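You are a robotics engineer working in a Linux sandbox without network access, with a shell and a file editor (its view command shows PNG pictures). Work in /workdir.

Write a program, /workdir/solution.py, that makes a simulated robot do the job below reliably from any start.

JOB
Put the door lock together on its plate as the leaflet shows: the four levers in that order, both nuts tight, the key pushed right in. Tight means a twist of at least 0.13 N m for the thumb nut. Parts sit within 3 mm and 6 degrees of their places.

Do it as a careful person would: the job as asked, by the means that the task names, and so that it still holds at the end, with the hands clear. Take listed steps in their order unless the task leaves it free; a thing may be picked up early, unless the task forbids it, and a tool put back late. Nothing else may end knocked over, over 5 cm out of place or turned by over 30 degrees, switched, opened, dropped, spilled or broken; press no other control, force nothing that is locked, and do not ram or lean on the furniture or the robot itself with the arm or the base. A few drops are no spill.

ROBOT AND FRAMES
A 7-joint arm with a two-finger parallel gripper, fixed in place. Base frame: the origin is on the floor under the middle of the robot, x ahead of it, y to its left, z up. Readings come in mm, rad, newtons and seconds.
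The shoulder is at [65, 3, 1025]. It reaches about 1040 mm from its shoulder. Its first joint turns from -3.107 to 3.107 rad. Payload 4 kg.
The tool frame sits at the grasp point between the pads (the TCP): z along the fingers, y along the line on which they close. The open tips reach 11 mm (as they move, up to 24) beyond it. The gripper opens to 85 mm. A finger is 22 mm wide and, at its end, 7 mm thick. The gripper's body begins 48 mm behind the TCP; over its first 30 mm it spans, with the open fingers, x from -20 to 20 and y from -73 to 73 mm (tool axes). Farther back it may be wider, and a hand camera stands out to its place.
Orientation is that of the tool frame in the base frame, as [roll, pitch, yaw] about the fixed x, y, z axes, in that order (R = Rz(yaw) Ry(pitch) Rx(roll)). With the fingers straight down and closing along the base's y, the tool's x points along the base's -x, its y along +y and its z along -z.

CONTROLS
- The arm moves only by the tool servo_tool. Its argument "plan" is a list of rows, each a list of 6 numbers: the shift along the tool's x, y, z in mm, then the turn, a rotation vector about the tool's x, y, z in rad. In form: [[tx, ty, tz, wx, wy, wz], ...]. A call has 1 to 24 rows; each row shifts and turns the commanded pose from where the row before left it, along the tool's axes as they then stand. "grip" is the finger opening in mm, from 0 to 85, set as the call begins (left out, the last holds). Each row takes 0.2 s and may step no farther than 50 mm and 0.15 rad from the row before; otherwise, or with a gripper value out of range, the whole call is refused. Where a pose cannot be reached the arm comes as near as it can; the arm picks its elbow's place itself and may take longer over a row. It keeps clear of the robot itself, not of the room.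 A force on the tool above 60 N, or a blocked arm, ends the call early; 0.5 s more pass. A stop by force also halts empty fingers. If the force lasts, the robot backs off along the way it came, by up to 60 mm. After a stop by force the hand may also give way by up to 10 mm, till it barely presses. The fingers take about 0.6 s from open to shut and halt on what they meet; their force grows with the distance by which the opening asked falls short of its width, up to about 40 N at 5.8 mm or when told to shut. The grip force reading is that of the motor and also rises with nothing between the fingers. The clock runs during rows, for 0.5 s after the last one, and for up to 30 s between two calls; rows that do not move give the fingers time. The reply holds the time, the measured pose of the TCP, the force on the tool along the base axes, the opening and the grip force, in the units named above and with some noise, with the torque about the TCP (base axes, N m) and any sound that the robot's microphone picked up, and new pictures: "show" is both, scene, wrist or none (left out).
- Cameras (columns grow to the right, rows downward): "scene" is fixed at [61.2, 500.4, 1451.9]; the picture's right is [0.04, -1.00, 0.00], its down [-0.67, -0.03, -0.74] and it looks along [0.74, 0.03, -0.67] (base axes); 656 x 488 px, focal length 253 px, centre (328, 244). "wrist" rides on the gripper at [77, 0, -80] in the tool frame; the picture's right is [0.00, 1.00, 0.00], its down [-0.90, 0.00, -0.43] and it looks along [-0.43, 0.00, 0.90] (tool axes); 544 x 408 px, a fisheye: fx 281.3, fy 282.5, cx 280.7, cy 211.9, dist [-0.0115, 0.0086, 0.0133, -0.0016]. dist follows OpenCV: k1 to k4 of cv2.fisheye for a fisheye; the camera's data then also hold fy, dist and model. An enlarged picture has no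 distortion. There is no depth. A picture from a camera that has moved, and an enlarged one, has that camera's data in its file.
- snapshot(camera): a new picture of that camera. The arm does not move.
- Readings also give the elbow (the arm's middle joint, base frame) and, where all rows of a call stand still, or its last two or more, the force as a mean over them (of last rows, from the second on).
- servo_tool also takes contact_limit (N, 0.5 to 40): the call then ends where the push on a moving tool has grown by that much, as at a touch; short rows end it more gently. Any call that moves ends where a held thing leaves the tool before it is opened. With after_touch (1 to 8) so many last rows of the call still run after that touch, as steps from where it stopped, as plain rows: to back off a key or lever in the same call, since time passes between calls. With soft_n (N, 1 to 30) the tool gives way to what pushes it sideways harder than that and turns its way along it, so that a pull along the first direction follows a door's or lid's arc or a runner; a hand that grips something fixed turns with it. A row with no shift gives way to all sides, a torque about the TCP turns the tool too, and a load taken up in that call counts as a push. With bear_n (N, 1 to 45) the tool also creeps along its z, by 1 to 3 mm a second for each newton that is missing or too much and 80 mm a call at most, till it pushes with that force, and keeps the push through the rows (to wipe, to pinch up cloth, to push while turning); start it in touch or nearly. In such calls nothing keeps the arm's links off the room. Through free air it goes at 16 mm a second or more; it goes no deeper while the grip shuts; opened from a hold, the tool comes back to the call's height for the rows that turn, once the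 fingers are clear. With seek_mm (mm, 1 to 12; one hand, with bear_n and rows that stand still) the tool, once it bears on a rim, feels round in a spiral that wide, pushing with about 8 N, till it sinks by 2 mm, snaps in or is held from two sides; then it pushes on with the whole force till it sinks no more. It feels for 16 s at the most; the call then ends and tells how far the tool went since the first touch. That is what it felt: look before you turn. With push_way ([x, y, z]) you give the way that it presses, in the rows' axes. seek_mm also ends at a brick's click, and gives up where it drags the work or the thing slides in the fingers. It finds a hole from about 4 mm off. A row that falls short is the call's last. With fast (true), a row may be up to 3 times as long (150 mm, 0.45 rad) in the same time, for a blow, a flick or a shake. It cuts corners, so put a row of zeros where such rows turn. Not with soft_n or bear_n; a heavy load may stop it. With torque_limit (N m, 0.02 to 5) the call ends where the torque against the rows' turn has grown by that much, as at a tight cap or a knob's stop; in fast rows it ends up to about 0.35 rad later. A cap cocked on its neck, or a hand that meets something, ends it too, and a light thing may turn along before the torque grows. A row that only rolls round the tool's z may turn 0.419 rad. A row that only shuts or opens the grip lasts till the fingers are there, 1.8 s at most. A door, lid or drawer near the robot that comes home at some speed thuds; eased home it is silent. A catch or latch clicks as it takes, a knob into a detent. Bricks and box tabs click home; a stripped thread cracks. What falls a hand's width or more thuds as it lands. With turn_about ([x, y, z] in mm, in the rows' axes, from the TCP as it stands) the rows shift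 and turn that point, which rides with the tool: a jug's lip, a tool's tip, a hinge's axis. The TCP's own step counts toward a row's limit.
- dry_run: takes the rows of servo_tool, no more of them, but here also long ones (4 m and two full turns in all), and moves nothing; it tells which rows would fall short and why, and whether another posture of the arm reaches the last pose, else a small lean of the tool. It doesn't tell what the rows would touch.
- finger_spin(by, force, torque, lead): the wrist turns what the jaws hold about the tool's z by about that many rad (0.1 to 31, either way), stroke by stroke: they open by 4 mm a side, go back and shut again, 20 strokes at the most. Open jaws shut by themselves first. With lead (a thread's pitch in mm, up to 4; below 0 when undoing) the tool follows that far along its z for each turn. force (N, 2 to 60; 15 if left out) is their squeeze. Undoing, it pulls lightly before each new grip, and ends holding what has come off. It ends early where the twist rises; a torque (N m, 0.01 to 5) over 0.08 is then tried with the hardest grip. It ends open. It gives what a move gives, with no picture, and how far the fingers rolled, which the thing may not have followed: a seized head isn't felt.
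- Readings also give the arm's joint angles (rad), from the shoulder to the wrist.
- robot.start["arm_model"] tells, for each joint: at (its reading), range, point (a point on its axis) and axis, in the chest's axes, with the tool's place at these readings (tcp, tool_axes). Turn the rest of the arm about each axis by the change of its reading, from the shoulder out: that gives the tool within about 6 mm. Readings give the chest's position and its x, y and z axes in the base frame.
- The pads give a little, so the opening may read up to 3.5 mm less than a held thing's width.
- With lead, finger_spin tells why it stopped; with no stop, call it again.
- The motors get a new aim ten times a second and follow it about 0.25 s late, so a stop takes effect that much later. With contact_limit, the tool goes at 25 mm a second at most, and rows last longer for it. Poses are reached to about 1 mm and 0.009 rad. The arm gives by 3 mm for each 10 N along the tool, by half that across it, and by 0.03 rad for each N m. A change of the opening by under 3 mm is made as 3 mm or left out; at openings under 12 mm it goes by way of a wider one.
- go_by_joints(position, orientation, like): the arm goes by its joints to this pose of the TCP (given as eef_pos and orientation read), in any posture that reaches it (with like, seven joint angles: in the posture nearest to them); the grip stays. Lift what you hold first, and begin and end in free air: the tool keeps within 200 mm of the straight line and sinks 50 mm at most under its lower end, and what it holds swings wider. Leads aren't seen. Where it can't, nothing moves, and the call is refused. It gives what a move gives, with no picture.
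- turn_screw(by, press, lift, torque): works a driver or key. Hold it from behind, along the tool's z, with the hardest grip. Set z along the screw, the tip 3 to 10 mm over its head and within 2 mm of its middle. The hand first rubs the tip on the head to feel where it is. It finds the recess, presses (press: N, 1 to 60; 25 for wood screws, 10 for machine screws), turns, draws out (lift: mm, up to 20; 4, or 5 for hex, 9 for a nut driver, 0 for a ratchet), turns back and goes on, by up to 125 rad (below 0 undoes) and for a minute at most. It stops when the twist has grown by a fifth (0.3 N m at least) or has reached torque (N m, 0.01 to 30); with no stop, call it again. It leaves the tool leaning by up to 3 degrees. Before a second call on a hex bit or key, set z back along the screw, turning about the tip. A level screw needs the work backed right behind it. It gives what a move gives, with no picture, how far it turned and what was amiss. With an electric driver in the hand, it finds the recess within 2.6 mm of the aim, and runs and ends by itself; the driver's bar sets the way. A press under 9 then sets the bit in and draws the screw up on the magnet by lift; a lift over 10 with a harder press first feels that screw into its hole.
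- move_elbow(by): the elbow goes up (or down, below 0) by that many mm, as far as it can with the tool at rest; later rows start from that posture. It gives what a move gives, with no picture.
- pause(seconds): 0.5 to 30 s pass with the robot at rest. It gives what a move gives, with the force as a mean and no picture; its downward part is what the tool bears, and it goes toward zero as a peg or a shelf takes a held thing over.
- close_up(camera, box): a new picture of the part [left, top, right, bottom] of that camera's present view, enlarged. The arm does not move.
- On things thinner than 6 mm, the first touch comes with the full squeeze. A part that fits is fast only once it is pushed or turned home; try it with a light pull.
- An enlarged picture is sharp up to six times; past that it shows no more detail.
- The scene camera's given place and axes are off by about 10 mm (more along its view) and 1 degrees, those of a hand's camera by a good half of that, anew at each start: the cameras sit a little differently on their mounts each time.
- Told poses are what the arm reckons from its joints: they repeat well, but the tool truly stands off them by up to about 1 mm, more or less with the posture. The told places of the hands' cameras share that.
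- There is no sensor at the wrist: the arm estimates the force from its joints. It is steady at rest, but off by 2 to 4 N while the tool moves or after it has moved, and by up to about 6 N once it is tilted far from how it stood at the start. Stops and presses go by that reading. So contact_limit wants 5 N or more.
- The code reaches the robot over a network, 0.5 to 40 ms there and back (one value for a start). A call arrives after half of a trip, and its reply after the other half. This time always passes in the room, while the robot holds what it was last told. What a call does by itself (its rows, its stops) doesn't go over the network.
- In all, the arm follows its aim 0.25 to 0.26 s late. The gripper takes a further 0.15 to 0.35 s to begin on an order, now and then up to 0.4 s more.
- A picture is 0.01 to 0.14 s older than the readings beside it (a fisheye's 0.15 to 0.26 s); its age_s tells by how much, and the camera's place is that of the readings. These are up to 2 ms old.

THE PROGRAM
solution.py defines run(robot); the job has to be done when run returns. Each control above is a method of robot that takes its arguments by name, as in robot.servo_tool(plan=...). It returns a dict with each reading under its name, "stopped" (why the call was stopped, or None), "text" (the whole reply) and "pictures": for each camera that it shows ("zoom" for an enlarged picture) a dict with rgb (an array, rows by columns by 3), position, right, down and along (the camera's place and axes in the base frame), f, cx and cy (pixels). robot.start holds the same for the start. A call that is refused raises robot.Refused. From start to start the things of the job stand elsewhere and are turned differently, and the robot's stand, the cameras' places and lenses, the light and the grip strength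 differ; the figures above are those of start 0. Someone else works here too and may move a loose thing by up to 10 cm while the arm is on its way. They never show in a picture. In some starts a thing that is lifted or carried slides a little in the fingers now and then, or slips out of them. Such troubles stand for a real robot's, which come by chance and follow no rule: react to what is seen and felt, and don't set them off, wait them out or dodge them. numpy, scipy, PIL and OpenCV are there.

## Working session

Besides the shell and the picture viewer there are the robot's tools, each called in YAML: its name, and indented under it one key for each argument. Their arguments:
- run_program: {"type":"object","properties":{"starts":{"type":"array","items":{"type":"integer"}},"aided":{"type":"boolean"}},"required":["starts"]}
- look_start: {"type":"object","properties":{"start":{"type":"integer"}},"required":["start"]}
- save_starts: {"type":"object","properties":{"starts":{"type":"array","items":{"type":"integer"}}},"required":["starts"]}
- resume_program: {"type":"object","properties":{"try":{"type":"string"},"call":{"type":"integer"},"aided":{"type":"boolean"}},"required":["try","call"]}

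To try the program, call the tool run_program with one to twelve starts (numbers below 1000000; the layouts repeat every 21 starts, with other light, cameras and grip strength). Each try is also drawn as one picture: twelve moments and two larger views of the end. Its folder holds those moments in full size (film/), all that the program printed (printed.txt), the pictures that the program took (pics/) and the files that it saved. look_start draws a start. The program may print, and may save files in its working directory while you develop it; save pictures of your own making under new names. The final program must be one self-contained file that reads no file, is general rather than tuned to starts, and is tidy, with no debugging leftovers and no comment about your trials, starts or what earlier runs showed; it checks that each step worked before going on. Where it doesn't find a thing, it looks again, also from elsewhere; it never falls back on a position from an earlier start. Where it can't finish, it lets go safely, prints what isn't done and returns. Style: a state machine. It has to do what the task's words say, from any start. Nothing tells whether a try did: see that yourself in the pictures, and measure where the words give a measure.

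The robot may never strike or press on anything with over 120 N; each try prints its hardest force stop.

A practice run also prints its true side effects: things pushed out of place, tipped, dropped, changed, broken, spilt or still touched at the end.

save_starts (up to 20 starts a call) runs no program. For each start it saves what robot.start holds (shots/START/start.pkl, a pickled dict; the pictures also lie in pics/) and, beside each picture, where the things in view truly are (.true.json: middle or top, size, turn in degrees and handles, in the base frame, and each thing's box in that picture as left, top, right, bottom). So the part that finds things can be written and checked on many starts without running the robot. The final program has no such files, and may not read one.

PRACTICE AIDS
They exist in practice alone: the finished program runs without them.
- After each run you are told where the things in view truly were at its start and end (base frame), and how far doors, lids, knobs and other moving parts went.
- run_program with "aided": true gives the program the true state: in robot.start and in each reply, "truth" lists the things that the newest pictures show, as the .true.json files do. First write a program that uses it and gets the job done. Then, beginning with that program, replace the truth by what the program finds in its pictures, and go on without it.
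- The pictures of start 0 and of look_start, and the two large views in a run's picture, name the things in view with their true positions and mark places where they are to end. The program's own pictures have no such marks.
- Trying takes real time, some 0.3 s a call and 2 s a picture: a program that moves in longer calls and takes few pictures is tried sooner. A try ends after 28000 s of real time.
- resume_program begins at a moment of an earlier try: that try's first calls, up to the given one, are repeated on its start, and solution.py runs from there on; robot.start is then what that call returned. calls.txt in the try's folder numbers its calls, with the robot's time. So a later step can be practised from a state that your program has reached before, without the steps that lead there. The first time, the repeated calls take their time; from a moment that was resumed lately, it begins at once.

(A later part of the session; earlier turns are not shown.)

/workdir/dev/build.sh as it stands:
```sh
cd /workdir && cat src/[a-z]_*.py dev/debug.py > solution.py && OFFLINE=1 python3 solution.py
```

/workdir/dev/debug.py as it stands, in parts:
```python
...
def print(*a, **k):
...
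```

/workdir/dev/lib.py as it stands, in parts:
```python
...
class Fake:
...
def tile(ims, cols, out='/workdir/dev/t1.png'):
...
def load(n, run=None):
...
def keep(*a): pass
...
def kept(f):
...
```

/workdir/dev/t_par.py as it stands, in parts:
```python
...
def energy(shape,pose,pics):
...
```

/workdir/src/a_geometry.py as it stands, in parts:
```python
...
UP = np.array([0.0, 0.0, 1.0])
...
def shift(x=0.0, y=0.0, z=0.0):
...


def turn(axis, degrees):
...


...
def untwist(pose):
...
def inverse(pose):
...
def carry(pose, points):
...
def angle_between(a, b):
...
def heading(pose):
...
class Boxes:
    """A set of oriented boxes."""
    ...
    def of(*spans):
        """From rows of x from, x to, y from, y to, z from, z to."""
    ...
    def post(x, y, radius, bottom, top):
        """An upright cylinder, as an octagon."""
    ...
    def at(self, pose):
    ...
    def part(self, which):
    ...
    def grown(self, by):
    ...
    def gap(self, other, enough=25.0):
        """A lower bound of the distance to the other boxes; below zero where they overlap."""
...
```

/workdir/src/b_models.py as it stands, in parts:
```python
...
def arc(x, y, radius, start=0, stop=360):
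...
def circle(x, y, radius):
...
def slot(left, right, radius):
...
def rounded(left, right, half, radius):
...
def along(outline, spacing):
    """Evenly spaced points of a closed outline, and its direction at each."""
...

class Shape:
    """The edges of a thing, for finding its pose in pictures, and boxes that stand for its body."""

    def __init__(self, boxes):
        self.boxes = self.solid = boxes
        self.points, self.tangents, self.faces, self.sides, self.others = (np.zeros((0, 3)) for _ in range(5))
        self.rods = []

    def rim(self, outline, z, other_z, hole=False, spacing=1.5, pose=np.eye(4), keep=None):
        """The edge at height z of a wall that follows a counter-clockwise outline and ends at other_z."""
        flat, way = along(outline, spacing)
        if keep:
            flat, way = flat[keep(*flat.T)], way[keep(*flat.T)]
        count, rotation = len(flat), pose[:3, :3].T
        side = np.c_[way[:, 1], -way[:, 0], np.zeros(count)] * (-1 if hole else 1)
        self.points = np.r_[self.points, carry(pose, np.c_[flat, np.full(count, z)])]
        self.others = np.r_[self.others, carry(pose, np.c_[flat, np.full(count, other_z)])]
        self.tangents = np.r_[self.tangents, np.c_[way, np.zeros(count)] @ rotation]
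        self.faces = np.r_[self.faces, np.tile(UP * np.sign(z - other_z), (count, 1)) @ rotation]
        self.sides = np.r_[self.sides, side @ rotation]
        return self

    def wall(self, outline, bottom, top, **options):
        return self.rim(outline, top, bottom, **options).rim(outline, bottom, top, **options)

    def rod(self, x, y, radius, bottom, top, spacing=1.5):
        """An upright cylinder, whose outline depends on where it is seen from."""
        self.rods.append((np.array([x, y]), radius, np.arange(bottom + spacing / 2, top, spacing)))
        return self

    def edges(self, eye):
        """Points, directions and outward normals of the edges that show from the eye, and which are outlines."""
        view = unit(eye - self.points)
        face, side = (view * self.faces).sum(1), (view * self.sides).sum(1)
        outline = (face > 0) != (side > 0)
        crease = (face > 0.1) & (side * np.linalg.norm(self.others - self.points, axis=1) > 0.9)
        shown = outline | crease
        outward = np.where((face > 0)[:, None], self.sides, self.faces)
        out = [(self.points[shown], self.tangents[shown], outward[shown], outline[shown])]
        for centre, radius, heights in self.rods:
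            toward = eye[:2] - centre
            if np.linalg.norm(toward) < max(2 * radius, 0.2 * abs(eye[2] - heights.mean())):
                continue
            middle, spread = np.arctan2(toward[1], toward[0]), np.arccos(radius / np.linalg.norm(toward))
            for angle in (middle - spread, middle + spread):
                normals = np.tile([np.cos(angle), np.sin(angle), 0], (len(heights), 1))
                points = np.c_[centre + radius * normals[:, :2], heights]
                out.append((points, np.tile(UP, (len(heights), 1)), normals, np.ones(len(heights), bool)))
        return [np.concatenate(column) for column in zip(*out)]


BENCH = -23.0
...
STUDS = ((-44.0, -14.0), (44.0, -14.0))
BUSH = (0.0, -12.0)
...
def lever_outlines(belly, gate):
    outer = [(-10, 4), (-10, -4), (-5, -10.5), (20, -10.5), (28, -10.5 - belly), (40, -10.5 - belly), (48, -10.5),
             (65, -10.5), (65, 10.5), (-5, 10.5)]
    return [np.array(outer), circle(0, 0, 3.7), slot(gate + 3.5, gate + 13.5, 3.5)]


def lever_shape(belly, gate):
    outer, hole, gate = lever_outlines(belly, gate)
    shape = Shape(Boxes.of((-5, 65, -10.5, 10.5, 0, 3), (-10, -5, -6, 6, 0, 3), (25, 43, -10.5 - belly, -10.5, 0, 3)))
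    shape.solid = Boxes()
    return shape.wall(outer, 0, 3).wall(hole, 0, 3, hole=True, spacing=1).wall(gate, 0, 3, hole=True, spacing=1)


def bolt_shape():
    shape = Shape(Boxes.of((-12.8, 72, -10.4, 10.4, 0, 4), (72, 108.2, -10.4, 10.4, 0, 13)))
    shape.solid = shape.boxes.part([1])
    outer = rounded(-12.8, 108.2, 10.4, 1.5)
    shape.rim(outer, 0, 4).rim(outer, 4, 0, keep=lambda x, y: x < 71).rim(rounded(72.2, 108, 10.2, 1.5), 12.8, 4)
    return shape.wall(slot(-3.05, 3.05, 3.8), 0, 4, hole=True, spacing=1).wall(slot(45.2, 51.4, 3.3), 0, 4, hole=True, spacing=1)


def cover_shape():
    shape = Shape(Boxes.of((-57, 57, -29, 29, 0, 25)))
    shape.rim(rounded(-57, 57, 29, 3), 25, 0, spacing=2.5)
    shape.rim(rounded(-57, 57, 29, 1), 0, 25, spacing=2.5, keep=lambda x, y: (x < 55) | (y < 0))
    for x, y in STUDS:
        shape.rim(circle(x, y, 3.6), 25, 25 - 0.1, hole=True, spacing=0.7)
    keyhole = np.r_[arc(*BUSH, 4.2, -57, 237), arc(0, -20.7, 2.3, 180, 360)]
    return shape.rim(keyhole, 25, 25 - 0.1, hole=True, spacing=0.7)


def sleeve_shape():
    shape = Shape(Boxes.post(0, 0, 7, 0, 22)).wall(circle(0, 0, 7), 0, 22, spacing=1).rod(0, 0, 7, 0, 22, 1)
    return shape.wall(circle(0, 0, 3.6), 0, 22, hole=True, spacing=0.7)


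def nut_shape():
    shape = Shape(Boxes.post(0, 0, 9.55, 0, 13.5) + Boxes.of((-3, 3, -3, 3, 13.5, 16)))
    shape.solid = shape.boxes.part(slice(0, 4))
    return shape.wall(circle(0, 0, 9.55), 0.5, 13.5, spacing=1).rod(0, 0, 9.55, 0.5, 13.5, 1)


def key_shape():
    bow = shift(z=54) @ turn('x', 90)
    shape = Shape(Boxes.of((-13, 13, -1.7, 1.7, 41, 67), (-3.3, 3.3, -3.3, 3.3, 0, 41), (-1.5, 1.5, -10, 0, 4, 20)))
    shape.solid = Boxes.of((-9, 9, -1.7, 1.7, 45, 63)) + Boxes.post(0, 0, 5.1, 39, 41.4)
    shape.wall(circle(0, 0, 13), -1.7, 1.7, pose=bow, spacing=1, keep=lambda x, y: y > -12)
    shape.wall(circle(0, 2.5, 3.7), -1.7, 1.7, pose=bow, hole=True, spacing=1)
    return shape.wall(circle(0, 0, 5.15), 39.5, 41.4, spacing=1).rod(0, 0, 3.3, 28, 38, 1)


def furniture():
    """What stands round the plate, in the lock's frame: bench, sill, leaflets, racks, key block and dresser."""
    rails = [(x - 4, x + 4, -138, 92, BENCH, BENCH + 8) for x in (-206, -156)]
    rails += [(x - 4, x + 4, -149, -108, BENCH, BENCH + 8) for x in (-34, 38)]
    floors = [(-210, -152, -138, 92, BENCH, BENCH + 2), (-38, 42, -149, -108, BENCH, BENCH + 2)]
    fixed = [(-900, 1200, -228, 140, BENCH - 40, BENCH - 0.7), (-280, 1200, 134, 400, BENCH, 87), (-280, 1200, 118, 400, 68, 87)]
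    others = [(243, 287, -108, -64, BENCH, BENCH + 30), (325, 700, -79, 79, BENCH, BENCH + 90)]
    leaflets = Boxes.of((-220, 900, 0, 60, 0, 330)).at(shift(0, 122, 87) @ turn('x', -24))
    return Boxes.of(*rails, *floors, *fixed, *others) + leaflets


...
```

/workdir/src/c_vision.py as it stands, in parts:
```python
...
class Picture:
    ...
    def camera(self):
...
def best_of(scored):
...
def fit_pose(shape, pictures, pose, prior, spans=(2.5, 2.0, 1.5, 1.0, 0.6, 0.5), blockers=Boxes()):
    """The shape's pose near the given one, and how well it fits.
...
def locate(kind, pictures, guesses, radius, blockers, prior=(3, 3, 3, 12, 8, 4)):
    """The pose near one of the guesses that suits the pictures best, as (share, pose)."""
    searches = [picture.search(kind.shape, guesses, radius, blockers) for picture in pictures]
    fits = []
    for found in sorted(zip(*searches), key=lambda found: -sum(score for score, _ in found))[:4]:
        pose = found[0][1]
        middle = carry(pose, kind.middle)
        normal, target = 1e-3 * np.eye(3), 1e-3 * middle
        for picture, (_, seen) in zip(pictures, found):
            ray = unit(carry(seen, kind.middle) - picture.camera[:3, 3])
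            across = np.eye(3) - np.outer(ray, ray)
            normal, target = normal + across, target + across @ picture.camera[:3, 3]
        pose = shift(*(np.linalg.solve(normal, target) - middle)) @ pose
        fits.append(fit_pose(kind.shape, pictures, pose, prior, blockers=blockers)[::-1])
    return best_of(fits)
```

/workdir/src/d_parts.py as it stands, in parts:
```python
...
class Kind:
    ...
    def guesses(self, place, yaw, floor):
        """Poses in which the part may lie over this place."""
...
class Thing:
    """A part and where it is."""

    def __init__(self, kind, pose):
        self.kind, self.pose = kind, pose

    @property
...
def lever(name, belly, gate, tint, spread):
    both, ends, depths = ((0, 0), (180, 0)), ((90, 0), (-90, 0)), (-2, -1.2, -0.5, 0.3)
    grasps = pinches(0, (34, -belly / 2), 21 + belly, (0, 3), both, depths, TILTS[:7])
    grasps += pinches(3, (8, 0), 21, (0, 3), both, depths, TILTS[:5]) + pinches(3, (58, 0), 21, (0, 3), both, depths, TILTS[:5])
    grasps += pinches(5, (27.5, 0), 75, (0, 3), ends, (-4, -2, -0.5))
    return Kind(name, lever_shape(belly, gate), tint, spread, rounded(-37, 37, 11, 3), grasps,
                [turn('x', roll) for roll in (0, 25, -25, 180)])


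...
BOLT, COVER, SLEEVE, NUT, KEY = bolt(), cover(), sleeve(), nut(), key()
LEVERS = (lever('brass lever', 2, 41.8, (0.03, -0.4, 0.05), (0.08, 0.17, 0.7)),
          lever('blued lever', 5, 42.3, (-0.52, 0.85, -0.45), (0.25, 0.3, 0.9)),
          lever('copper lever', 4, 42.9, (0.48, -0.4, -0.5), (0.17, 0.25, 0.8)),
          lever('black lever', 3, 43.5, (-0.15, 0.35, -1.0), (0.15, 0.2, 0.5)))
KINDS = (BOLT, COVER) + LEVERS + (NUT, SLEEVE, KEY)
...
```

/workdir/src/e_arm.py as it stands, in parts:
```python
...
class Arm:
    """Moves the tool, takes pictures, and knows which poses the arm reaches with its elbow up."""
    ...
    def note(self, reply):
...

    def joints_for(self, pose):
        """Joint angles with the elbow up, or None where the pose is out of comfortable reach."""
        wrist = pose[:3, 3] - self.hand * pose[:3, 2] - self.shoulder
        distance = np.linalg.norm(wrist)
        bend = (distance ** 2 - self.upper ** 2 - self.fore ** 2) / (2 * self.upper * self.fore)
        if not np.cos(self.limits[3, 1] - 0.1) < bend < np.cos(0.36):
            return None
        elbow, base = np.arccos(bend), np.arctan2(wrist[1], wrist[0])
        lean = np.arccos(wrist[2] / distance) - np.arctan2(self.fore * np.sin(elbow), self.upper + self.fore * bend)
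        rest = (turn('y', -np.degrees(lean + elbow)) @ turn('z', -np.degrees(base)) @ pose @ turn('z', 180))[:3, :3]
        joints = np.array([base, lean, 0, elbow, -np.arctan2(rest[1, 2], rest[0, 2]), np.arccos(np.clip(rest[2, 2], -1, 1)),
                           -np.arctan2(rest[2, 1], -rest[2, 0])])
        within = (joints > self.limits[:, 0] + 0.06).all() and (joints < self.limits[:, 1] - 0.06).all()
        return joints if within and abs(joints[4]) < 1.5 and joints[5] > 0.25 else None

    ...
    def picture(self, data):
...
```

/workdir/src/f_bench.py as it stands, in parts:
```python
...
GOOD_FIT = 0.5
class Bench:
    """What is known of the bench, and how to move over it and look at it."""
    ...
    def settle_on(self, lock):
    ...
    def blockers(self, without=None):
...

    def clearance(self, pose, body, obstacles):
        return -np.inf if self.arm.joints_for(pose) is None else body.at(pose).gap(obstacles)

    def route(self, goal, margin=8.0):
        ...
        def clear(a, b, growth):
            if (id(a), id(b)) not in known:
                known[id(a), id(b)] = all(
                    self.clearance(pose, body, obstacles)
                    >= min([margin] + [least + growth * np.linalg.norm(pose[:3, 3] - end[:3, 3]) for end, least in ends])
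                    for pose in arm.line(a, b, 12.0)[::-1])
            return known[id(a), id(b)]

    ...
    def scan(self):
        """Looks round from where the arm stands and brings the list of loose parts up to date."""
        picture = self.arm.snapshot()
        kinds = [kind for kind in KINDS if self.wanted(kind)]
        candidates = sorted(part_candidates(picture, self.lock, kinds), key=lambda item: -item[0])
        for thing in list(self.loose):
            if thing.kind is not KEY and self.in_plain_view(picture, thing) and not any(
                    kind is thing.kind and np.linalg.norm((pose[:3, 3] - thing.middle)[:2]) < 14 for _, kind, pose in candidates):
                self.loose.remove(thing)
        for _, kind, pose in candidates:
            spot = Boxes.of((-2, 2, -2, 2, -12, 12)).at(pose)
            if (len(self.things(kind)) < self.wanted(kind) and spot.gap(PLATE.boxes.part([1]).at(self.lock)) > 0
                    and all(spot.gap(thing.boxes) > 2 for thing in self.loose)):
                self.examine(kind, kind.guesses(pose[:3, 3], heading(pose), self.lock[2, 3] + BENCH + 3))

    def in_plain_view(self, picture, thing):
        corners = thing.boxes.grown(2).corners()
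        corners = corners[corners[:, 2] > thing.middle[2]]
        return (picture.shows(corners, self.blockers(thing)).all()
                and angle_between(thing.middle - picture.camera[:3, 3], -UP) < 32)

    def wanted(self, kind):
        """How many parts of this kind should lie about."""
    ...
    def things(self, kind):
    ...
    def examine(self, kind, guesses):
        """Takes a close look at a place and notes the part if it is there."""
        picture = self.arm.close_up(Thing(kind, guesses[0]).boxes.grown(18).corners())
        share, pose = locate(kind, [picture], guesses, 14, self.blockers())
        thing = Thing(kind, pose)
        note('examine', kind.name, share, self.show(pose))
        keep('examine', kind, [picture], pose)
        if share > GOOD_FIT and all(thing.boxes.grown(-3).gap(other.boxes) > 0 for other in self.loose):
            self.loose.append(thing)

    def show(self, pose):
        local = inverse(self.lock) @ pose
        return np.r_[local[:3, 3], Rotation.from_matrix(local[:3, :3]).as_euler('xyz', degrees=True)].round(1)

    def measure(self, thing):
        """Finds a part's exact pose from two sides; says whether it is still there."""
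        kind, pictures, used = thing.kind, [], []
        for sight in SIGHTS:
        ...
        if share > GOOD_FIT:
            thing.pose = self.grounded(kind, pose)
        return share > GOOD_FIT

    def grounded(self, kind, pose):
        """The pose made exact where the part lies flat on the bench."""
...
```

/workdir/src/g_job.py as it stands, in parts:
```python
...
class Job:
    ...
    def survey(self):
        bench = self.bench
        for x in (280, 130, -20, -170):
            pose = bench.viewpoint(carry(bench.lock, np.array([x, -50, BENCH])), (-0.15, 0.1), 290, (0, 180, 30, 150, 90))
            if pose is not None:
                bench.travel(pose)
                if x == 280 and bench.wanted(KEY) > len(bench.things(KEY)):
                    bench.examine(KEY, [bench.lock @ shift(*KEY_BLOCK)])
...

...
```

View /workdir/dev/t1.png

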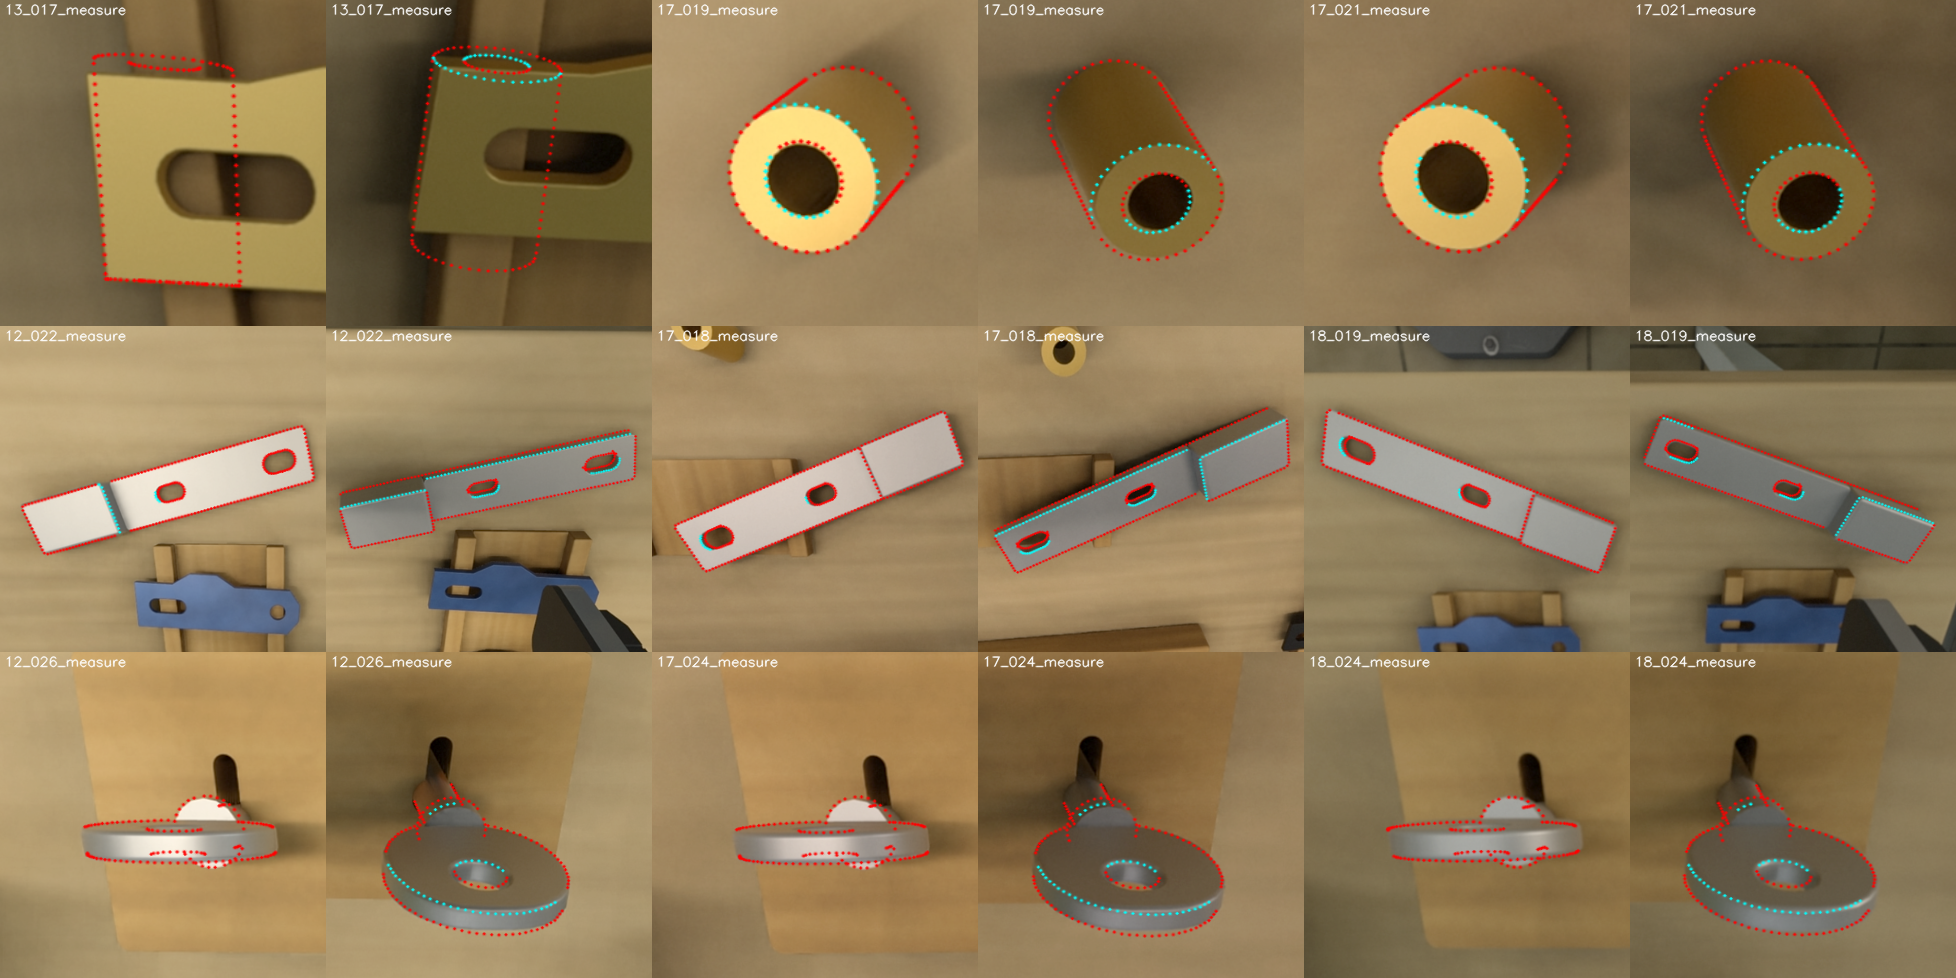

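```bash
cd /workdir && python3 - <<'E'
s=open('src/b_models.py').read()
i=s.index('class Shape:'); j=s.index('    def wall(')
s=s[:i]+'''class Shape:
    """The edges of a thing, for finding its pose in pictures; boxes enclose it, and solid ones hide its far edges."""

    def __init__(self, boxes, solid=None):
        self.boxes, self.solid = boxes, boxes if solid is None else solid
        self.points, self.tangents, self.faces, self.sides = (np.zeros((0, 3)) for _ in range(4))
        self.heights, self.bores, self.rods = np.zeros(0), np.zeros(0), []

    def rim(self, outline, z, other_z, hole=False, spacing=1.5, pose=np.eye(4), keep=None):
        """The edge at height z of a wall that follows a counter-clockwise outline and ends at other_z."""
        flat, way = along(outline, spacing)
        if keep:
            flat, way = flat[keep(*flat.T)], way[keep(*flat.T)]
        count, rotation = len(flat), pose[:3, :3].T
        side = np.c_[way[:, 1], -way[:, 0], np.zeros(count)] * (-1 if hole else 1)
        self.points = np.r_[self.points, carry(pose, np.c_[flat, np.full(count, z)])]
        self.tangents = np.r_[self.tangents, np.c_[way, np.zeros(count)] @ rotation]
        self.faces = np.r_[self.faces, np.tile(UP * np.sign(z - other_z), (count, 1)) @ rotation]
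        self.sides = np.r_[self.sides, side @ rotation]
        self.heights = np.r_[self.heights, np.full(count, abs(z - other_z))]
        self.bores = np.r_[self.bores, np.full(count, np.ptp(flat, axis=0).min() if hole else 1e6)]
        return self

'''+s[j:]
s=s.replace('''        outline = (face > 0) != (side > 0)
        crease = (face > 0.1) & (side * np.linalg.norm(self.others - self.points, axis=1) > 0.9)
''','''        through = (side > 0) & (self.heights * (1 - face ** 2) < self.bores * side * -face)
        outline = np.where(face > 0, side * self.heights < 0.1, through & (side * self.heights >= 0.1))
        crease = (face > 0.1) & (side * self.heights > 0.9)
''')
s=s.replace('''    shape = Shape(Boxes.of((-5, 65, -10.5, 10.5, 0, 3), (-10, -5, -6, 6, 0, 3), (25, 43, -10.5 - belly, -10.5, 0, 3)))
    shape.solid = Boxes()
''','''    shape = Shape(Boxes.of((-5, 65, -10.5, 10.5, 0, 3), (-10, -5, -6, 6, 0, 3), (25, 43, -10.5 - belly, -10.5, 0, 3)), Boxes())
''')
open('src/b_models.py','w').write(s)
E
cat > dev/t_tune.py <<'E'
exec(open('/workdir/dev/t_par.py').read())
def inst(name,tags=('measure',),runs='01[56]_*',least=.55,mx=6):
    out=[]
    for f in sorted(glob.glob(f'/workdir/runs/{runs}/keep_*.pkl')):
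        if not any(t in f for t in tags): continue
        tag,k,ps,pose=kept(f)
        if k and k.name==name and pose[2,2]>.7 and len(out)<mx:
            for q in ps: q.soft=cv2.GaussianBlur(q.image,(0,0),1)
            out.append([ps,pose])
    return out
def tune_all(build,p,I,rounds=2):
    p=np.array(p,float)
    for r in range(rounds):
        sh=build(*p); V=[]; S=[]
        for it in I:
            it[1],s=fit_pose(sh,it[0],it[1],(2,2,2,3,3,3),(1,.6,.5)); S.append(s)
            V+=[(q,fit_pose(sh,[q],it[1],(.5,.5,.05,.05,.05,.05),(.8,.5))[0]) for q in it[0]]
        print('  share',np.array(S))
        def f(p):
            sh=build(*p); return np.mean([energy(sh,pose,[q]) for q,pose in V])
        best=f(p)
        for step in (.3,.1):
            for k in range(len(p)):
                for s in (step,-step):
                    moved=False
                    while True:
                        q=p.copy(); q[k]+=s; e=f(q)
                        if e<best-1e-4: best,p,moved=e,q,True
                        else: break
                    if moved: break
        print(p,round(best,3))
    return p
def sleeve(R,r,h):
    return Shape(Boxes.post(0,0,R,0,h)).wall(circle(0,0,R),0,h,spacing=1).rod(0,0,R,0,h,1).wall(circle(0,0,r),0,h,hole=True,spacing=.7)
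def bolt(l,r,w,t,hl,hr,hw,h,a1,b1,r1,a2,b2,r2):
    b=Boxes.of((l,72,-w,w,0,t),(72,r,-w,w,0,h)); s=Shape(b,b.part([1])); o=rounded(l,r,w,1.5)
    s.rim(o,0,t).rim(o,t,0,keep=lambda x,y:x<71).rim(rounded(hl,hr,hw,1.5),h,t)
    return s.wall(slot(a1,b1,r1),0,t,hole=True,spacing=1).wall(slot(a2,b2,r2),0,t,hole=True,spacing=1)
def lever(l,lw,c,w,b0,b1,b2,b3,d,r,hr,ga,gb,gr,t):
    o=np.array([(l,lw),(l,-lw),(c,-w),(b0,-w),(b1,-w-d),(b2,-w-d),(b3,-w),(r,-w),(r,w),(c,w)])
    return Shape(Boxes.of((l,r,-w,w,0,3)),Boxes()).wall(o,0,t).wall(circle(0,0,hr),0,t,hole=True,spacing=1).wall(slot(ga,gb,gr),0,t,hole=True,spacing=1)
def key(R,r,ho,t,cr,cz,sr):
    bow=shift(z=54)@turn('x',90)
    s=Shape(KEY.shape.boxes,KEY.shape.solid)
    s.wall(circle(0,0,R),-t,t,pose=bow,spacing=1,keep=lambda x,y:y>-12).wall(circle(0,ho,r),-t,t,pose=bow,hole=True,spacing=1)
    return s.wall(circle(0,0,cr),cz-2,cz,spacing=1).rod(0,0,sr,28,38,1)
if __name__=='__main__':
  if sys.argv[1]=='a':
    print('sleeve'); tune_all(sleeve,(7,3.6,22),inst('sleeve'))
    print('bolt'); tune_all(bolt,(-12.8,108.2,10.4,4,72.2,108,10.2,12.8,-3.05,3.05,3.8,45.2,51.4,3.3),inst('bolt',('measure','held'),mx=9))
    print('key'); tune_all(key,(13,3.7,2.5,1.7,5.15,41.4,3.3),inst('key'))
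  else:
    for k,d,g in zip(LEVERS,(2,5,4,3),(41.8,42.3,42.9,43.5)):
        print(k.name); tune_all(lever,(-10,4,-5,10.5,20,28,40,48,d,65,3.7,g+3.5,g+13.5,3.5,3),inst(k.name,('measure','held')))
E
(python3 dev/t_tune.py a > /tmp/a.txt &  python3 dev/t_tune.py b > /tmp/b.txt; wait); cat /tmp/a.txt /tmp/b.txt
python3 - <<'E'
exec(open('/workdir/dev/lib.py').read())
f=sorted(glob.glob('/workdir/runs/016_start13/keep_*measure*'))[-1]; tag,k,ps,pose=kept(f)
a=Arm(Fake(13)); print([a.joints_for(p.tool) for p in ps], ps[-1].tool, np.linalg.norm(ps[-1].tool[:3,3]-a.hand*ps[-1].tool[:3,2]-a.shoulder))
E
```

```text
sleeve
  share [0.65 0.75 0.57 0.58 0.77 0.6 ]
[ 6.9  3.4 21.9] -4.328
  share [0.88 0.89 0.94 0.83 0.96 0.79]
[ 6.8  3.4 21.9] -4.634
bolt
  share [0.64 0.78 0.79 0.63 0.73 0.79 0.74 0.72]
[-12.8  108.3   10.3    3.9   72.3  107.9   10.1   12.6   -3.05   3.05   3.7   45.1   51.     3.3 ] -4.998
  share [0.65 0.8  0.82 0.64 0.79 0.82 0.76 0.68]
[-12.8  108.9   10.3    3.8   72.4  107.6   10.1   12.5   -2.95   3.05   3.7   45.1   51.     3.3 ] -5.058
key
  share [0.67 0.69 0.57 0.6 ]
[13.1   4.3   2.8   1.7   5.05 41.9   3.2 ] -3.23
  share [0.73 0.73 0.55 0.6 ]
[13.1   4.3   3.    1.7   4.95 42.3   3.3 ] -3.244
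brass lever
  share [0.85 0.94 0.86 0.87 0.87 0.93]
[-9.7  3.7 -4.9 10.5 20.7 28.  40.  48.2  2.  65.   3.8 45.1 55.1  3.5  3. ] -5.493
  share [0.88 0.96 0.87 0.93 0.91 0.93]
[-9.7  3.7 -4.9 10.5 20.4 28.  40.  48.2  2.  65.   3.8 45.1 55.1  3.5  2.9] -5.504
blued lever
  share [0.94 0.99 0.89 0.78 0.88 0.95]
[-10.    4.   -5.   10.5  19.9  28.4  40.   48.    5.   65.    3.7  45.7  55.6   3.5   2.9] -4.929
  share [0.95 0.99 0.91 0.78 0.89 0.95]
[-10.    4.   -5.   10.5  20.2  28.4  40.   48.    5.   65.    3.7  45.7  55.6   3.5   2.8] -4.871
copper lever
  share [0.88 0.99 0.88 0.98 0.95 0.9 ]
[-10.    3.9  -5.   10.5  19.8  27.8  40.   48.    4.   65.    3.7  46.3  56.1   3.5   2.8] -4.878
  share [0.9  0.99 0.87 0.98 0.91 0.89]
[-9.8  3.9 -4.9 10.5 20.  27.8 40.  48.   4.  65.   3.7 46.3 56.1  3.5  2.7] -4.965
black lever
  share [0.92 0.88 0.91 0.88 0.86 0.94]
[-10.    4.   -5.   10.5  20.5  28.6  39.9  48.3   3.2  65.    3.7  46.9  56.9   3.5   2.9] -4.648
  share [0.91 0.95 0.93 0.89 0.78 0.95]
[-9.9  4.3 -4.9 10.5 20.5 28.6 39.9 48.3  3.2 65.   3.7 46.9 56.9  3.5  2.9] -4.736
[array([ 1.25,  0.46,  0.  ,  1.99,  0.01,  0.7 , -0.46]), None] [[ -0.7   -0.72  -0.   315.16]
 [ -0.72   0.7   -0.   351.55]
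 [  0.     0.    -1.   835.65]
 [  0.     0.     0.     1.  ]] 451.10229750303773
```

```bash
cd /workdir && python3 - <<'E'
s=open('src/b_models.py').read()
i=s.index('def bolt_shape'); j=s.index('def furniture')
s=s[:i]+'''def bolt_shape():
    boxes = Boxes.of((-12.8, 72, -10.4, 10.4, 0, 4), (72, 108.4, -10.4, 10.4, 0, 13))
    shape, outer = Shape(boxes, boxes.part([1])), rounded(-12.8, 108.4, 10.3, 1.5)
    shape.rim(outer, 0, 4).rim(outer, 3.9, 0, keep=lambda x, y: x < 71).rim(rounded(72.3, 107.8, 10.1, 1.5), 12.6, 4)
    for outline in (slot(-3, 3, 3.7), slot(45, 51, 3.3)):
        shape.wall(outline, 0, 3.9, hole=True, spacing=1)
    return shape


def cover_shape():
    shape = Shape(Boxes.of((-57, 57, -29, 29, 0, 25)))
    shape.rim(rounded(-57, 57, 29, 3), 25, 0, spacing=2.5)
    shape.rim(rounded(-57, 57, 29, 1), 0, 25, spacing=2.5, keep=lambda x, y: (x < 55) | (y < 0))
    keyhole = np.r_[arc(*BUSH, 4.2, -57, 237), arc(0, -20.7, 2.3, 180, 360)]
    for outline in [circle(*stud, 3.6) for stud in STUDS] + [keyhole]:
        shape.rim(outline, 25, 24.9, hole=True, spacing=0.7)
    return shape


def sleeve_shape():
    shape = Shape(Boxes.post(0, 0, 7, 0, 22)).wall(circle(0, 0, 6.9), 0, 22, spacing=1).rod(0, 0, 6.9, 0, 22, 1)
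    return shape.wall(circle(0, 0, 3.4), 0, 22, hole=True, spacing=0.7)


def nut_shape():
    body = Boxes.post(0, 0, 9.55, 0, 13.5)
    shape = Shape(body + Boxes.of((-3, 3, -3, 3, 13.5, 16)), body)
    return shape.wall(circle(0, 0, 9.55), 0.5, 13.5, spacing=1).rod(0, 0, 9.55, 0.5, 13.5, 1)


def key_shape():
    bow = shift(z=54) @ turn('x', 90)
    shape = Shape(Boxes.of((-13, 13, -1.7, 1.7, 41, 67), (-3.3, 3.3, -3.3, 3.3, 0, 41), (-1.5, 1.5, -10, 0, 4, 20)),
                  Boxes.of((-9, 9, -2.2, 2.2, 44, 52)) + Boxes.post(0, 0, 5.1, 39.5, 42))
    shape.wall(circle(0, 0, 13), -1.7, 1.7, pose=bow, spacing=1, keep=lambda x, y: y > -11.5)
    shape.wall(circle(0, 3, 4.3), -1.7, 1.7, pose=bow, hole=True, spacing=1)
    return shape.wall(circle(0, 0, 5), 40, 42, spacing=1).rod(0, 0, 3.3, 28, 38, 1)


'''+s[j:]
s=s.replace("slot(gate + 3.5, gate + 13.5, 3.5)","slot(gate, gate + 10, 3.5)")
open('src/b_models.py','w').write(s)
s=open('src/d_parts.py').read()
s=s.replace("2, 41.8,","2, 45.1,").replace("5, 42.3,","5, 45.7,").replace("4, 42.9,","4, 46.3,").replace("3, 43.5,","3, 46.9,")
s=s.replace('''    def __init__(self, kind, pose):
        self.kind, self.pose = kind, pose
''','''    def __init__(self, kind, pose, share=1.0):
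        self.kind, self.pose, self.share = kind, pose, share
''')
s=s.replace("[turn('x', roll) for roll in (0, 25, -25, 180)]","[turn(*lean) for lean in (('x', 0), ('x', 27), ('x', -27), ('y', 10), ('y', -10), ('x', 180))]")
open('src/d_parts.py','w').write(s)
s=open('src/e_arm.py').read()
s=s.replace('''    def joints_for(self, pose):
        """Joint angles with the elbow up, or None where the pose is out of comfortable reach."""''','''    def joints_for(self, pose, spare=0.1):
        """Joint angles with the elbow up, or None where they don't leave this much to spare."""''')
s=s.replace("if not np.cos(self.limits[3, 1] - 0.1) < bend < np.cos(0.36):","if not np.cos(self.limits[3, 1] - 0.05 - spare) < bend < np.cos(0.28 + spare):")
s=s.replace("self.limits[:, 0] + 0.06","self.limits[:, 0] + spare").replace("self.limits[:, 1] - 0.06","self.limits[:, 1] - spare")
s=s.replace("abs(joints[4]) < 1.5 and joints[5] > 0.25","abs(joints[4]) < 1.6 - spare and joints[5] > 0.15 + spare")
open('src/e_arm.py','w').write(s)
s=open('src/f_bench.py').read()
s=s.replace('''    def clearance(self, pose, body, obstacles):
        return -np.inf if self.arm.joints_for(pose) is None''','''    def clearance(self, pose, body, obstacles, spare=0.1):
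        return -np.inf if self.arm.joints_for(pose, spare) is None''').replace('''                    self.clearance(pose, body, obstacles)
''','''                    self.clearance(pose, body, obstacles, 0.0)
''')
i=s.index('        for _, kind, pose in candidates:'); j=s.index('    def in_plain_view')
s=s[:i]+'''        for _, kind, pose in candidates:
            spot = Boxes.of((-2, 2, -2, 2, -12, 12)).at(pose)
            known = [thing for thing in self.loose + self.built if thing.share > 0.75]
            if (angle_between(pose[:3, 3] - picture.camera[:3, 3], -UP) < 40
                    and sum(thing.kind is kind and thing in self.loose for thing in known) < self.wanted(kind)
                    and all(spot.gap(thing.boxes) > 2 for thing in known)):
                self.examine(kind, kind.guesses(pose[:3, 3], heading(pose), self.lock[2, 3] + BENCH + 3))

'''+s[j:]
s=s.replace("key=lambda item: -item[0])\n        for thing in list","key=lambda item: (item[1].is_round, -item[0]))\n        for thing in list")
i=s.index('        thing = Thing(kind, pose)\n'); j=s.index('    def show')
s=s[:i]+'''        thing = Thing(kind, pose, share)
        note('examine', kind.name, share, self.show(pose))
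        keep('examine', kind, [picture], pose)
        rivals = [other for other in self.loose + self.built if thing.boxes.grown(-1.2).gap(other.boxes.grown(-1.2)) < 0
                  or other.kind is kind and np.linalg.norm(other.middle - thing.middle) < 10]
        if share > GOOD_FIT and all(other.share < share for other in rivals):
            self.loose = [other for other in self.loose if other not in rivals] + [thing]
            if len(self.things(kind)) > self.wanted(kind):
                self.loose.remove(min(self.things(kind), key=lambda other: other.share))

'''+s[j:]
s=s.replace("thing.pose = self.grounded(kind, pose)","thing.pose, thing.share = self.grounded(kind, pose), share")
open('src/f_bench.py','w').write(s)
s=open('src/c_vision.py').read()
s=s.replace('''        fits.append(fit_pose(kind.shape, pictures, pose, prior, blockers=blockers)[::-1])
    return best_of(fits)''','''        pose, share = fit_pose(kind.shape, pictures, pose, prior, blockers=blockers)
        fits.append((share - 0.08 * (pose[2, 2] < 0.7), pose))
    return best_of(fits)''')
s=s.replace('''    for found in sorted(zip(*searches), key=lambda found: -sum(score for score, _ in found))[:4]:
        pose = found[0][1]
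''','''    tried = []
    for found in sorted(zip(*searches), key=lambda found: -sum(score for score, _ in found)):
        pose = found[0][1]
        if len(tried) == 6 or any(np.linalg.norm(untwist(inverse(other) @ pose)[3:]) < 0.14 for other in tried):
            continue
        tried.append(pose)
''')
open('src/c_vision.py','w').write(s)
E
cat > dev/t_ex.py <<'E'
exec(open('/workdir/dev/lib.py').read())
for n in (4,12,13,17,18):
    st=pickle.load(open(sorted(glob.glob(f'runs/016_start{n}/state_*'))[-1],'rb')); lock=st['lock']
    b=Bench(None); b.settle_on(lock); out=[]
    tr=pickle.load(open(f'runs/016_start{n}/truth.pkl','rb'))
    for f in sorted(glob.glob(f'runs/016_start{n}/keep_*examine*')):
        tag,k,ps,pose=kept(f); m=carry(pose,k.middle)
        g=k.guesses(m,heading(pose),740+3) if k is not KEY else [pose]
        s,p=locate(k,ps,g,14,b.blockers())
        d=min([np.linalg.norm(carry(p,k.middle)[:2]-t['centre'][:2]) for t in tr if k.name in t['name']]+[99])
        out.append('%s %.2f%s%s'%(k.name.split()[0],s,' FALSE' if d>10 else '',' lying' if p[2,2]<.7 else ''))
    print(n,', '.join(out))
E
time python3 dev/t_ex.py
```

```text
4 key 0.80, bolt 0.63, cover 0.90, nut 0.91, nut 0.92, black 0.75, brass 0.77 FALSE, blued 0.57, sleeve 0.37 FALSE lying, sleeve 0.76, blued 0.77, sleeve 0.43 FALSE lying, sleeve 0.72, copper 0.31 FALSE, copper 0.95
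12 key 0.79, cover 0.96, bolt 0.78, nut 0.27 FALSE lying, sleeve 0.28 FALSE, nut 0.87, nut 0.89, brass 0.76, sleeve 0.83, sleeve 0.37 FALSE lying, copper 0.63, black 0.71, sleeve 0.34 FALSE lying, sleeve 0.91, blued 0.77, brass 0.85, sleeve 0.47 FALSE lying
13 key 0.54, key 0.64, cover 0.56, bolt 0.54, nut 0.78, nut 0.84, sleeve 0.82, sleeve 0.60, sleeve 0.32 FALSE lying, blued 0.83, brass 0.78, black 0.82, brass 0.86, copper 0.88, brass 0.78
17 key 0.74, bolt 0.58 FALSE, cover 0.82, nut 0.86, brass 0.72 FALSE, copper 0.78 FALSE, nut 0.81, sleeve 0.35 FALSE lying, sleeve 0.80, black 0.77, sleeve 0.75, blued 0.84, blued 0.77
18 key 0.83, nut 0.89, cover 0.60, nut 0.87, bolt 0.75, brass 0.78, sleeve 0.80, sleeve 0.76, black 0.65, cover 0.26 FALSE, cover 0.62, blued 0.76, copper 0.53 FALSE, copper 0.45
real	0m9.236s
user	0m9.325s
sys	0m0.112s
```

```bash
cd /workdir && python3 - <<'E'
s=open('src/f_bench.py').read()
s=s.replace("-UP) < 40","-UP) < 36").replace("self.lock[2, 3] + BENCH + 3))","self.lock[2, 3] + BENCH + (5 if kind in LEVERS else 1)))")
open('src/f_bench.py','w').write(s)
s=open('src/g_job.py').read()
s=s.replace("for x in (280, 130, -20, -170):","for x in (290, 170, 50, -70, -185):").replace("x == 280","x == 290")
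s=s.replace("(-0.15, 0.1), 290","(-0.05, 0.05), 300")
open('src/g_job.py','w').write(s)
E
sh dev/build.sh
```

```text
(no output)
```

run_program:
  starts: [3]
  aided: true

```text
start 3: the program ran to its end; ended at 1195 s after 510 calls; force stops 0; side effects: lock key is still touched; picture: runs/017_start3/film.png
truly, at the start (base frame, mm): lock bolt middle [501.0, 491.0, 746.0], turned -137.0 degrees; brass lever middle [441.0, 543.0, 749.0], turned -48.0 degrees; blued lever middle [384.0, 432.0, 748.0], turned -42.0 degrees; copper lever middle [478.0, 575.0, 749.0], turned -45.0 degrees; black lever middle [405.0, 505.0, 749.0], turned -45.0 degrees; spacer sleeve middle [583.0, 538.0, 751.0], turned -170.0 degrees; lock cover middle [732.0, 315.0, 752.0], turned 14.0 degrees; door key middle [698.0, 168.0, 775.0], turned -45.0 degrees; thumb nut middle [544.0, 253.0, 748.0], turned 59.0 degrees; thumb nut middle [608.0, 266.0, 748.0], turned -93.0 degrees; leaflet middle [708.0, 553.0, 995.0], turned -45.0 degrees
truly, at the end (base frame, mm): lock bolt middle [592.0, 416.0, 769.0], turned -45.0 degrees; lock cover middle [573.0, 416.0, 776.0], turned -46.0 degrees; door key middle [581.0, 397.0, 831.0], turned -52.0 degrees; thumb nut middle [532.0, 438.0, 796.0], turned 168.0 degrees; thumb nut middle [594.0, 376.0, 796.0], turned 16.0 degrees; leaflet middle [708.0, 553.0, 995.0], turned -45.0 degrees; green drawer middle [804.0, 108.0, 784.0], turned -45.0 degrees; teal drawer middle [882.0, 186.0, 784.0], turned -45.0 degrees
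align: the right nut does not come to rest in the fingers
align: the key cannot be made out in the fingers
align: the key cannot be made out in the fingers
align: the key cannot be made out in the fingers
align: the key cannot be made out in the fingers
```

```bash
cd /workdir && grep "^examine" runs/017_start3/log.txt | sed 's/examine //; s/ \[.*//' | tr '\n' ','; sed -n '/LOCATE left sleeve/,$p' runs/017_start3/log.txt | cut -c1-420 | head -150
```

```text
key 0.81,cover 0.81,nut 0.89,bolt 0.0,bolt 0.1,nut 0.91,bolt 0.88,sleeve 0.87,copper lever 0.88,brass lever 0.83,black lever 0.96,blued lever 0.78,sleeve 0.81,== LOCATE left sleeve t=300 call 226 cpu 13
measure sleeve 0.93 [-78.3  92.9 -23.    0.1  -0.   -0.4] [(0.3, 0.05), (-0.3, 0.5)]
== PICK left sleeve t=309 call 233 cpu 13
grasp 2.87 [  -1.3   -4.7   33.3  180.    20.  -105. ] 14 26
last look 0.98 [-0.28  0.65 -0.   -0.    0.   -0.  ]
at grasp [ 0.25 -0.05  0.31 -0.    0.   -0.  ] [-3.5, 1.4, 0.7]
gripped 12.4 27.3 [-3.6, 0.7, 2.0]
== ALIGN left sleeve t=330 call 246 cpu 13
held 1.0 [ 0.88  0.16  0.64 -0.33  0.34 -0.  ]
plate 0.89 [ 0.09 -0.01  0.25  0.   -0.   -0.  ]
== INSERT left sleeve t=336 call 251 cpu 14
inserted False 1.0 [-0.4   0.49  0.65 -0.   -0.   -0.  ] [-0.4, 1.9, 0.5]
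held 0.98 [ 0.02 -0.03  0.1  -0.07 -0.04 -0.  ]
misfit 0.91 -0.36
== RELEASE left sleeve t=346 call 258 cpu 14
== CHECK left sleeve t=350 call 260 cpu 14
check left sleeve 0.88 0.45 -0.09 [-44.2 -13.6   0.2   0.   -0.1 -15. ]
== LOCATE right sleeve t=351 call 262 cpu 14
measure sleeve 0.93 [ 30.3 100.5 -23.1   0.    0.    0.3] [(0.3, 0.05), (-0.3, 0.5)]
== PICK right sleeve t=363 call 268 cpu 14
grasp 4.2 [  -1.8   -6.8   33.3 -180.    30.  -105. ] 14 26
last look 0.99 [-0.11  0.38 -0.01 -0.    0.    0.  ]
at grasp [-0.15 -0.07 -0.1  -0.   -0.    0.  ] [-0.8, 1.3, 0.7]
gripped 12.9 26.7 [-0.8, 1.2, 0.9]
== ALIGN right sleeve t=385 call 281 cpu 14
held 0.76 [ 1.32  1.37  0.14  3.33 -0.79 -0.01]
plate 0.87 [-0.11  0.22  0.27  0.    0.01 -0.05]
held 0.78 [-0.28 -0.39  0.45 -0.81  0.25  0.  ]
plate 0.86 [-0.03  0.42  0.08  0.    0.   -0.02]
== INSERT right sleeve t=393 call 290 cpu 15
inserted False 1.0 [-0.56 -0.08  0.46  0.    0.   -0.01] [-0.6, 1.1, 1.0]
held 0.69 [-0.93 -3.27  1.14 -8.46  2.09  0.02]
misfit 2.82 0.98
== RELEASE right sleeve t=403 call 297 cpu 15
== CHECK right sleeve t=408 call 299 cpu 15
check right sleeve 0.92 0.46 0.05 [ 44.4 -13.4   0.1  -0.1  -0.1 -30. ]
== LOCATE cover t=409 call 301 cpu 15
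measure cover 0.92 [185.   41.3 -23.1   0.1  -0.   58.7] [(0.3, 0.05), (-0.3, 0.5)]
== PICK cover t=420 call 307 cpu 15
grasp 1.39 [ -1.4   0.   26.9 180.   10.  180. ] 58 70
last look 0.93 [ 0.07 -0.   -0.1  -0.    0.   -0.  ]
at grasp [ 0.41 -0.49  0.89 -0.    0.   -0.  ] [-0.4, 1.3, -0.1]
gripped 58.0 26.6 [-1.2, 2.6, 0.3]
== ALIGN cover t=441 call 320 cpu 15
held 0.91 [ 1.43 -0.8   0.18  0.08 -0.09 -0.04]
plate 1.0 [ 0.41  0.33  0.09  0.    0.   -0.03]
== INSERT cover t=447 call 325 cpu 16
inserted False 0.3 [-1.02  0.31 -0.01  0.   -0.   -0.  ] [0.5, 2.3, -1.2]
held 0.88 [ 0.03 -0.05 -0.32  0.04  0.12 -0.06]
misfit 1.14 -0.06
== RELEASE cover t=457 call 332 cpu 16
== CHECK cover t=461 call 334 cpu 16
check cover 0.92 0.83 0.33 [ 1.1  0.4  0.1 -0.4  0.1  0. ]
== LOCATE left nut t=463 call 336 cpu 16
measure nut 0.98 [  95.9 -135.6  -23.     0.1   -0.1    0.1] [(0.3, 0.05), (-0.3, 0.5)]
== PICK left nut t=478 call 343 cpu 16
grasp 0.6 [  0.    0.   26.4 180.    0.    0. ] 19 31
last look 0.99 [-0.35 -0.17  0.    0.    0.   -0.  ]
at grasp [-0.07 -0.39 -0.32 -0.    0.   -0.  ] [-1.1, 2.0, 0.4]
gripped 18.4 26.5 [-1.1, 2.0, 0.5]
== ALIGN left nut t=499 call 356 cpu 16
held 1.0 [-2.24 -0.61 -0.65  0.03  0.56 -0.01]
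plate 0.92 [ 0.08 -0.61  0.01 -0.    0.    0.1 ]
== INSERT left nut t=504 call 360 cpu 16
  stopped: servo_tool stopped in row 7: the force on the tool changed by as much as was asked; the commanded pose now lies on the row's line, as far along as the tool got
inserted True 3.0 [-0.01  0.25 -1.72 -0.   -0.01 -0.  ] [-0.1, 0.9, 0.9]
== TIGHTEN left nut t=510 call 365 cpu 16
spin time: 572.0
eef_pos: [531.5, 438.2, 818.4]
orientation: [-3.128, 0.009, -2.183]
contact_force: [-0.7, 1.8, 0.0]
mean force: [-0.77, 1.72, 0.0]
torque: [-0.14, -0.13, 0.1]
grip_width: 28.3
grip_force: 0.0
joint angles: [0.939, 1.016, 0.459, 1.005, -0.407, 1.187, -2.712]
elbow: [277.0, 286.1, 1244.0]
chest position: [-0.1, 0.0, 1024.8]
chest axes: [[1.0, 0.0, 0.0], [0.0, 1.0, 0.0], [0.0, 0.0, 1.0]]
fingers rolled: 15.533
strokes: 6
spin time: 642.3
eef_pos: [531.6, 438.2, 815.1]
orientation: [-3.126, 0.009, -2.368]
contact_force: [-0.9, 1.8, 1.6]
mean force: [-0.82, 1.78, 1.57]
torque: [-0.16, -0.07, 0.05]
grip_width: 28.3
grip_force: 0.0
joint angles: [0.97, 1.033, 0.538, 1.007, -0.475, 1.199, -2.864]
elbow: [270.2, 296.0, 1237.0]
chest position: [-0.1, 0.0, 1024.8]
chest axes: [[1.0, 0.0, 0.0], [0.0, 1.0, 0.0], [0.0, 0.0, 1.0]]
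fingers rolled: 15.882
strokes: 6
  stopped: finger_spin it turns too hard, or the strokes slip, at about 0.20 N m
spin time: 697.3
eef_pos: [531.8, 437.7, 815.1]
orientation: [-3.135, -0.007, -1.554]
contact_force: [0.0, 1.8, 0.3]
mean force: [-0.09, 1.79, 0.25]
torque: [-0.19, 0.1, 0.01]
grip_width: 28.1
grip_force: 0.1
joint angles: [0.897, 1.018, 0.365, 0.986, -0.325, 1.187, -2.128]
elbow: [288.2, 276.9, 1243.8]
chest position: [-0.1, 0.0, 1024.8]
chest axes: [[1.0, 0.0, 0.0], [0.0, 1.0, 0.0], [0.0, 0.0, 1.0]]
fingers rolled: 8.046
strokes: 5
stopped: it turns too hard, or the strokes slip, at about 0.20 N m
spin time: 774.6
eef_pos: [532.3, 438.2, 813.9]
orientation: [3.138, -0.017, -0.48]
contact_force: [-1.4, 1.5, -0.2]
mean force: [-1.38, 1.44, -0.18]
torque: [-0.17, -0.19, 0.03]
grip_width: 28.8
grip_force: 0.1
joint angles: [0.813, 1.005, 0.143, 0.981, -0.112, 1.159, -1.171]
elbow: [308.9, 255.0, 1249.1]
chest position: [-0.1, 0.0, 1024.8]
chest axes: [[1.0, 0.0, 0.0], [0.0, 1.0, 0.0], [0.0, 0.0, 1.0]]
fingers rolled: 11.519
strokes: 6
== RELEASE left nut t=775 call 369 cpu 16
== CHECK left nut t=778 call 371 cpu 16
check left nut 0.93 0.48 0.0 [-44.1 -14.3  25.    0.4   0.1  90.1]
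== LOCATE right nut t=780 call 373 cpu 16
measure nut 0.94 [132.2 -81.5 -23.1   0.3  -0.2  -0.3] [(0.3, 0.05), (-0.3, 0.5)]
== PICK right nut t=788 call 379 cpu 17
grasp 0.6 [  0.    0.   26.4 180.    0.    0. ] 19 31
last look 0.99 [-0.63  0.16 -0.01  0.    0.    0.  ]
at grasp [0.41 0.3  0.06 0.   0.   0.01] [-2.0, 1.2, -1.3]
gripped 18.9 26.8 [-1.7, 0.4, -0.2]
== ALIGN right nut t=805 call 392 cpu 17
held 0.97 [-2.95  0.21 -0.3  -0.23  8.95  0.03]
plate 0.62 [-0.21  0.18  0.02  0.    0.   -0.02]
== SET_DOWN right nut t=812 call 397 cpu 17
held 1.0 [ 0.07 -0.05 -0.68 -0.29 -4.11 -0.05]
spot [ 60. -90. -23.   0.   0.   0.] [ 60.  -90.  -22.5   0.    0.    0. ]
== LOCATE right nut t=822 call 402 cpu 17
measure nut 0.98 [ 63.1 -90.1 -23.2   0.    0.1   0. ] [(0.3, 0.05), (-0.3, 0.5)]
== PICK right nut t=832 call 409 cpu 17
grasp 0.6 [  0.    0.   26.4 180.    0.    0. ] 19 31
last look 0.95 [-0.43 -0.08 -0.01  0.    0.    0.  ]
at grasp [ 0.7  -0.08 -0.24 -0.01  0.01 -0.  ] [-3.1, 1.5, 1.3]
gripped 18.9 26.7 [-3.2, 1.3, 1.5]
== ALIGN right nut t=850 call 422 cpu 18
held 1.0 [-3.08 -1.06 -0.57 -0.27  3.44 -0.02]
```

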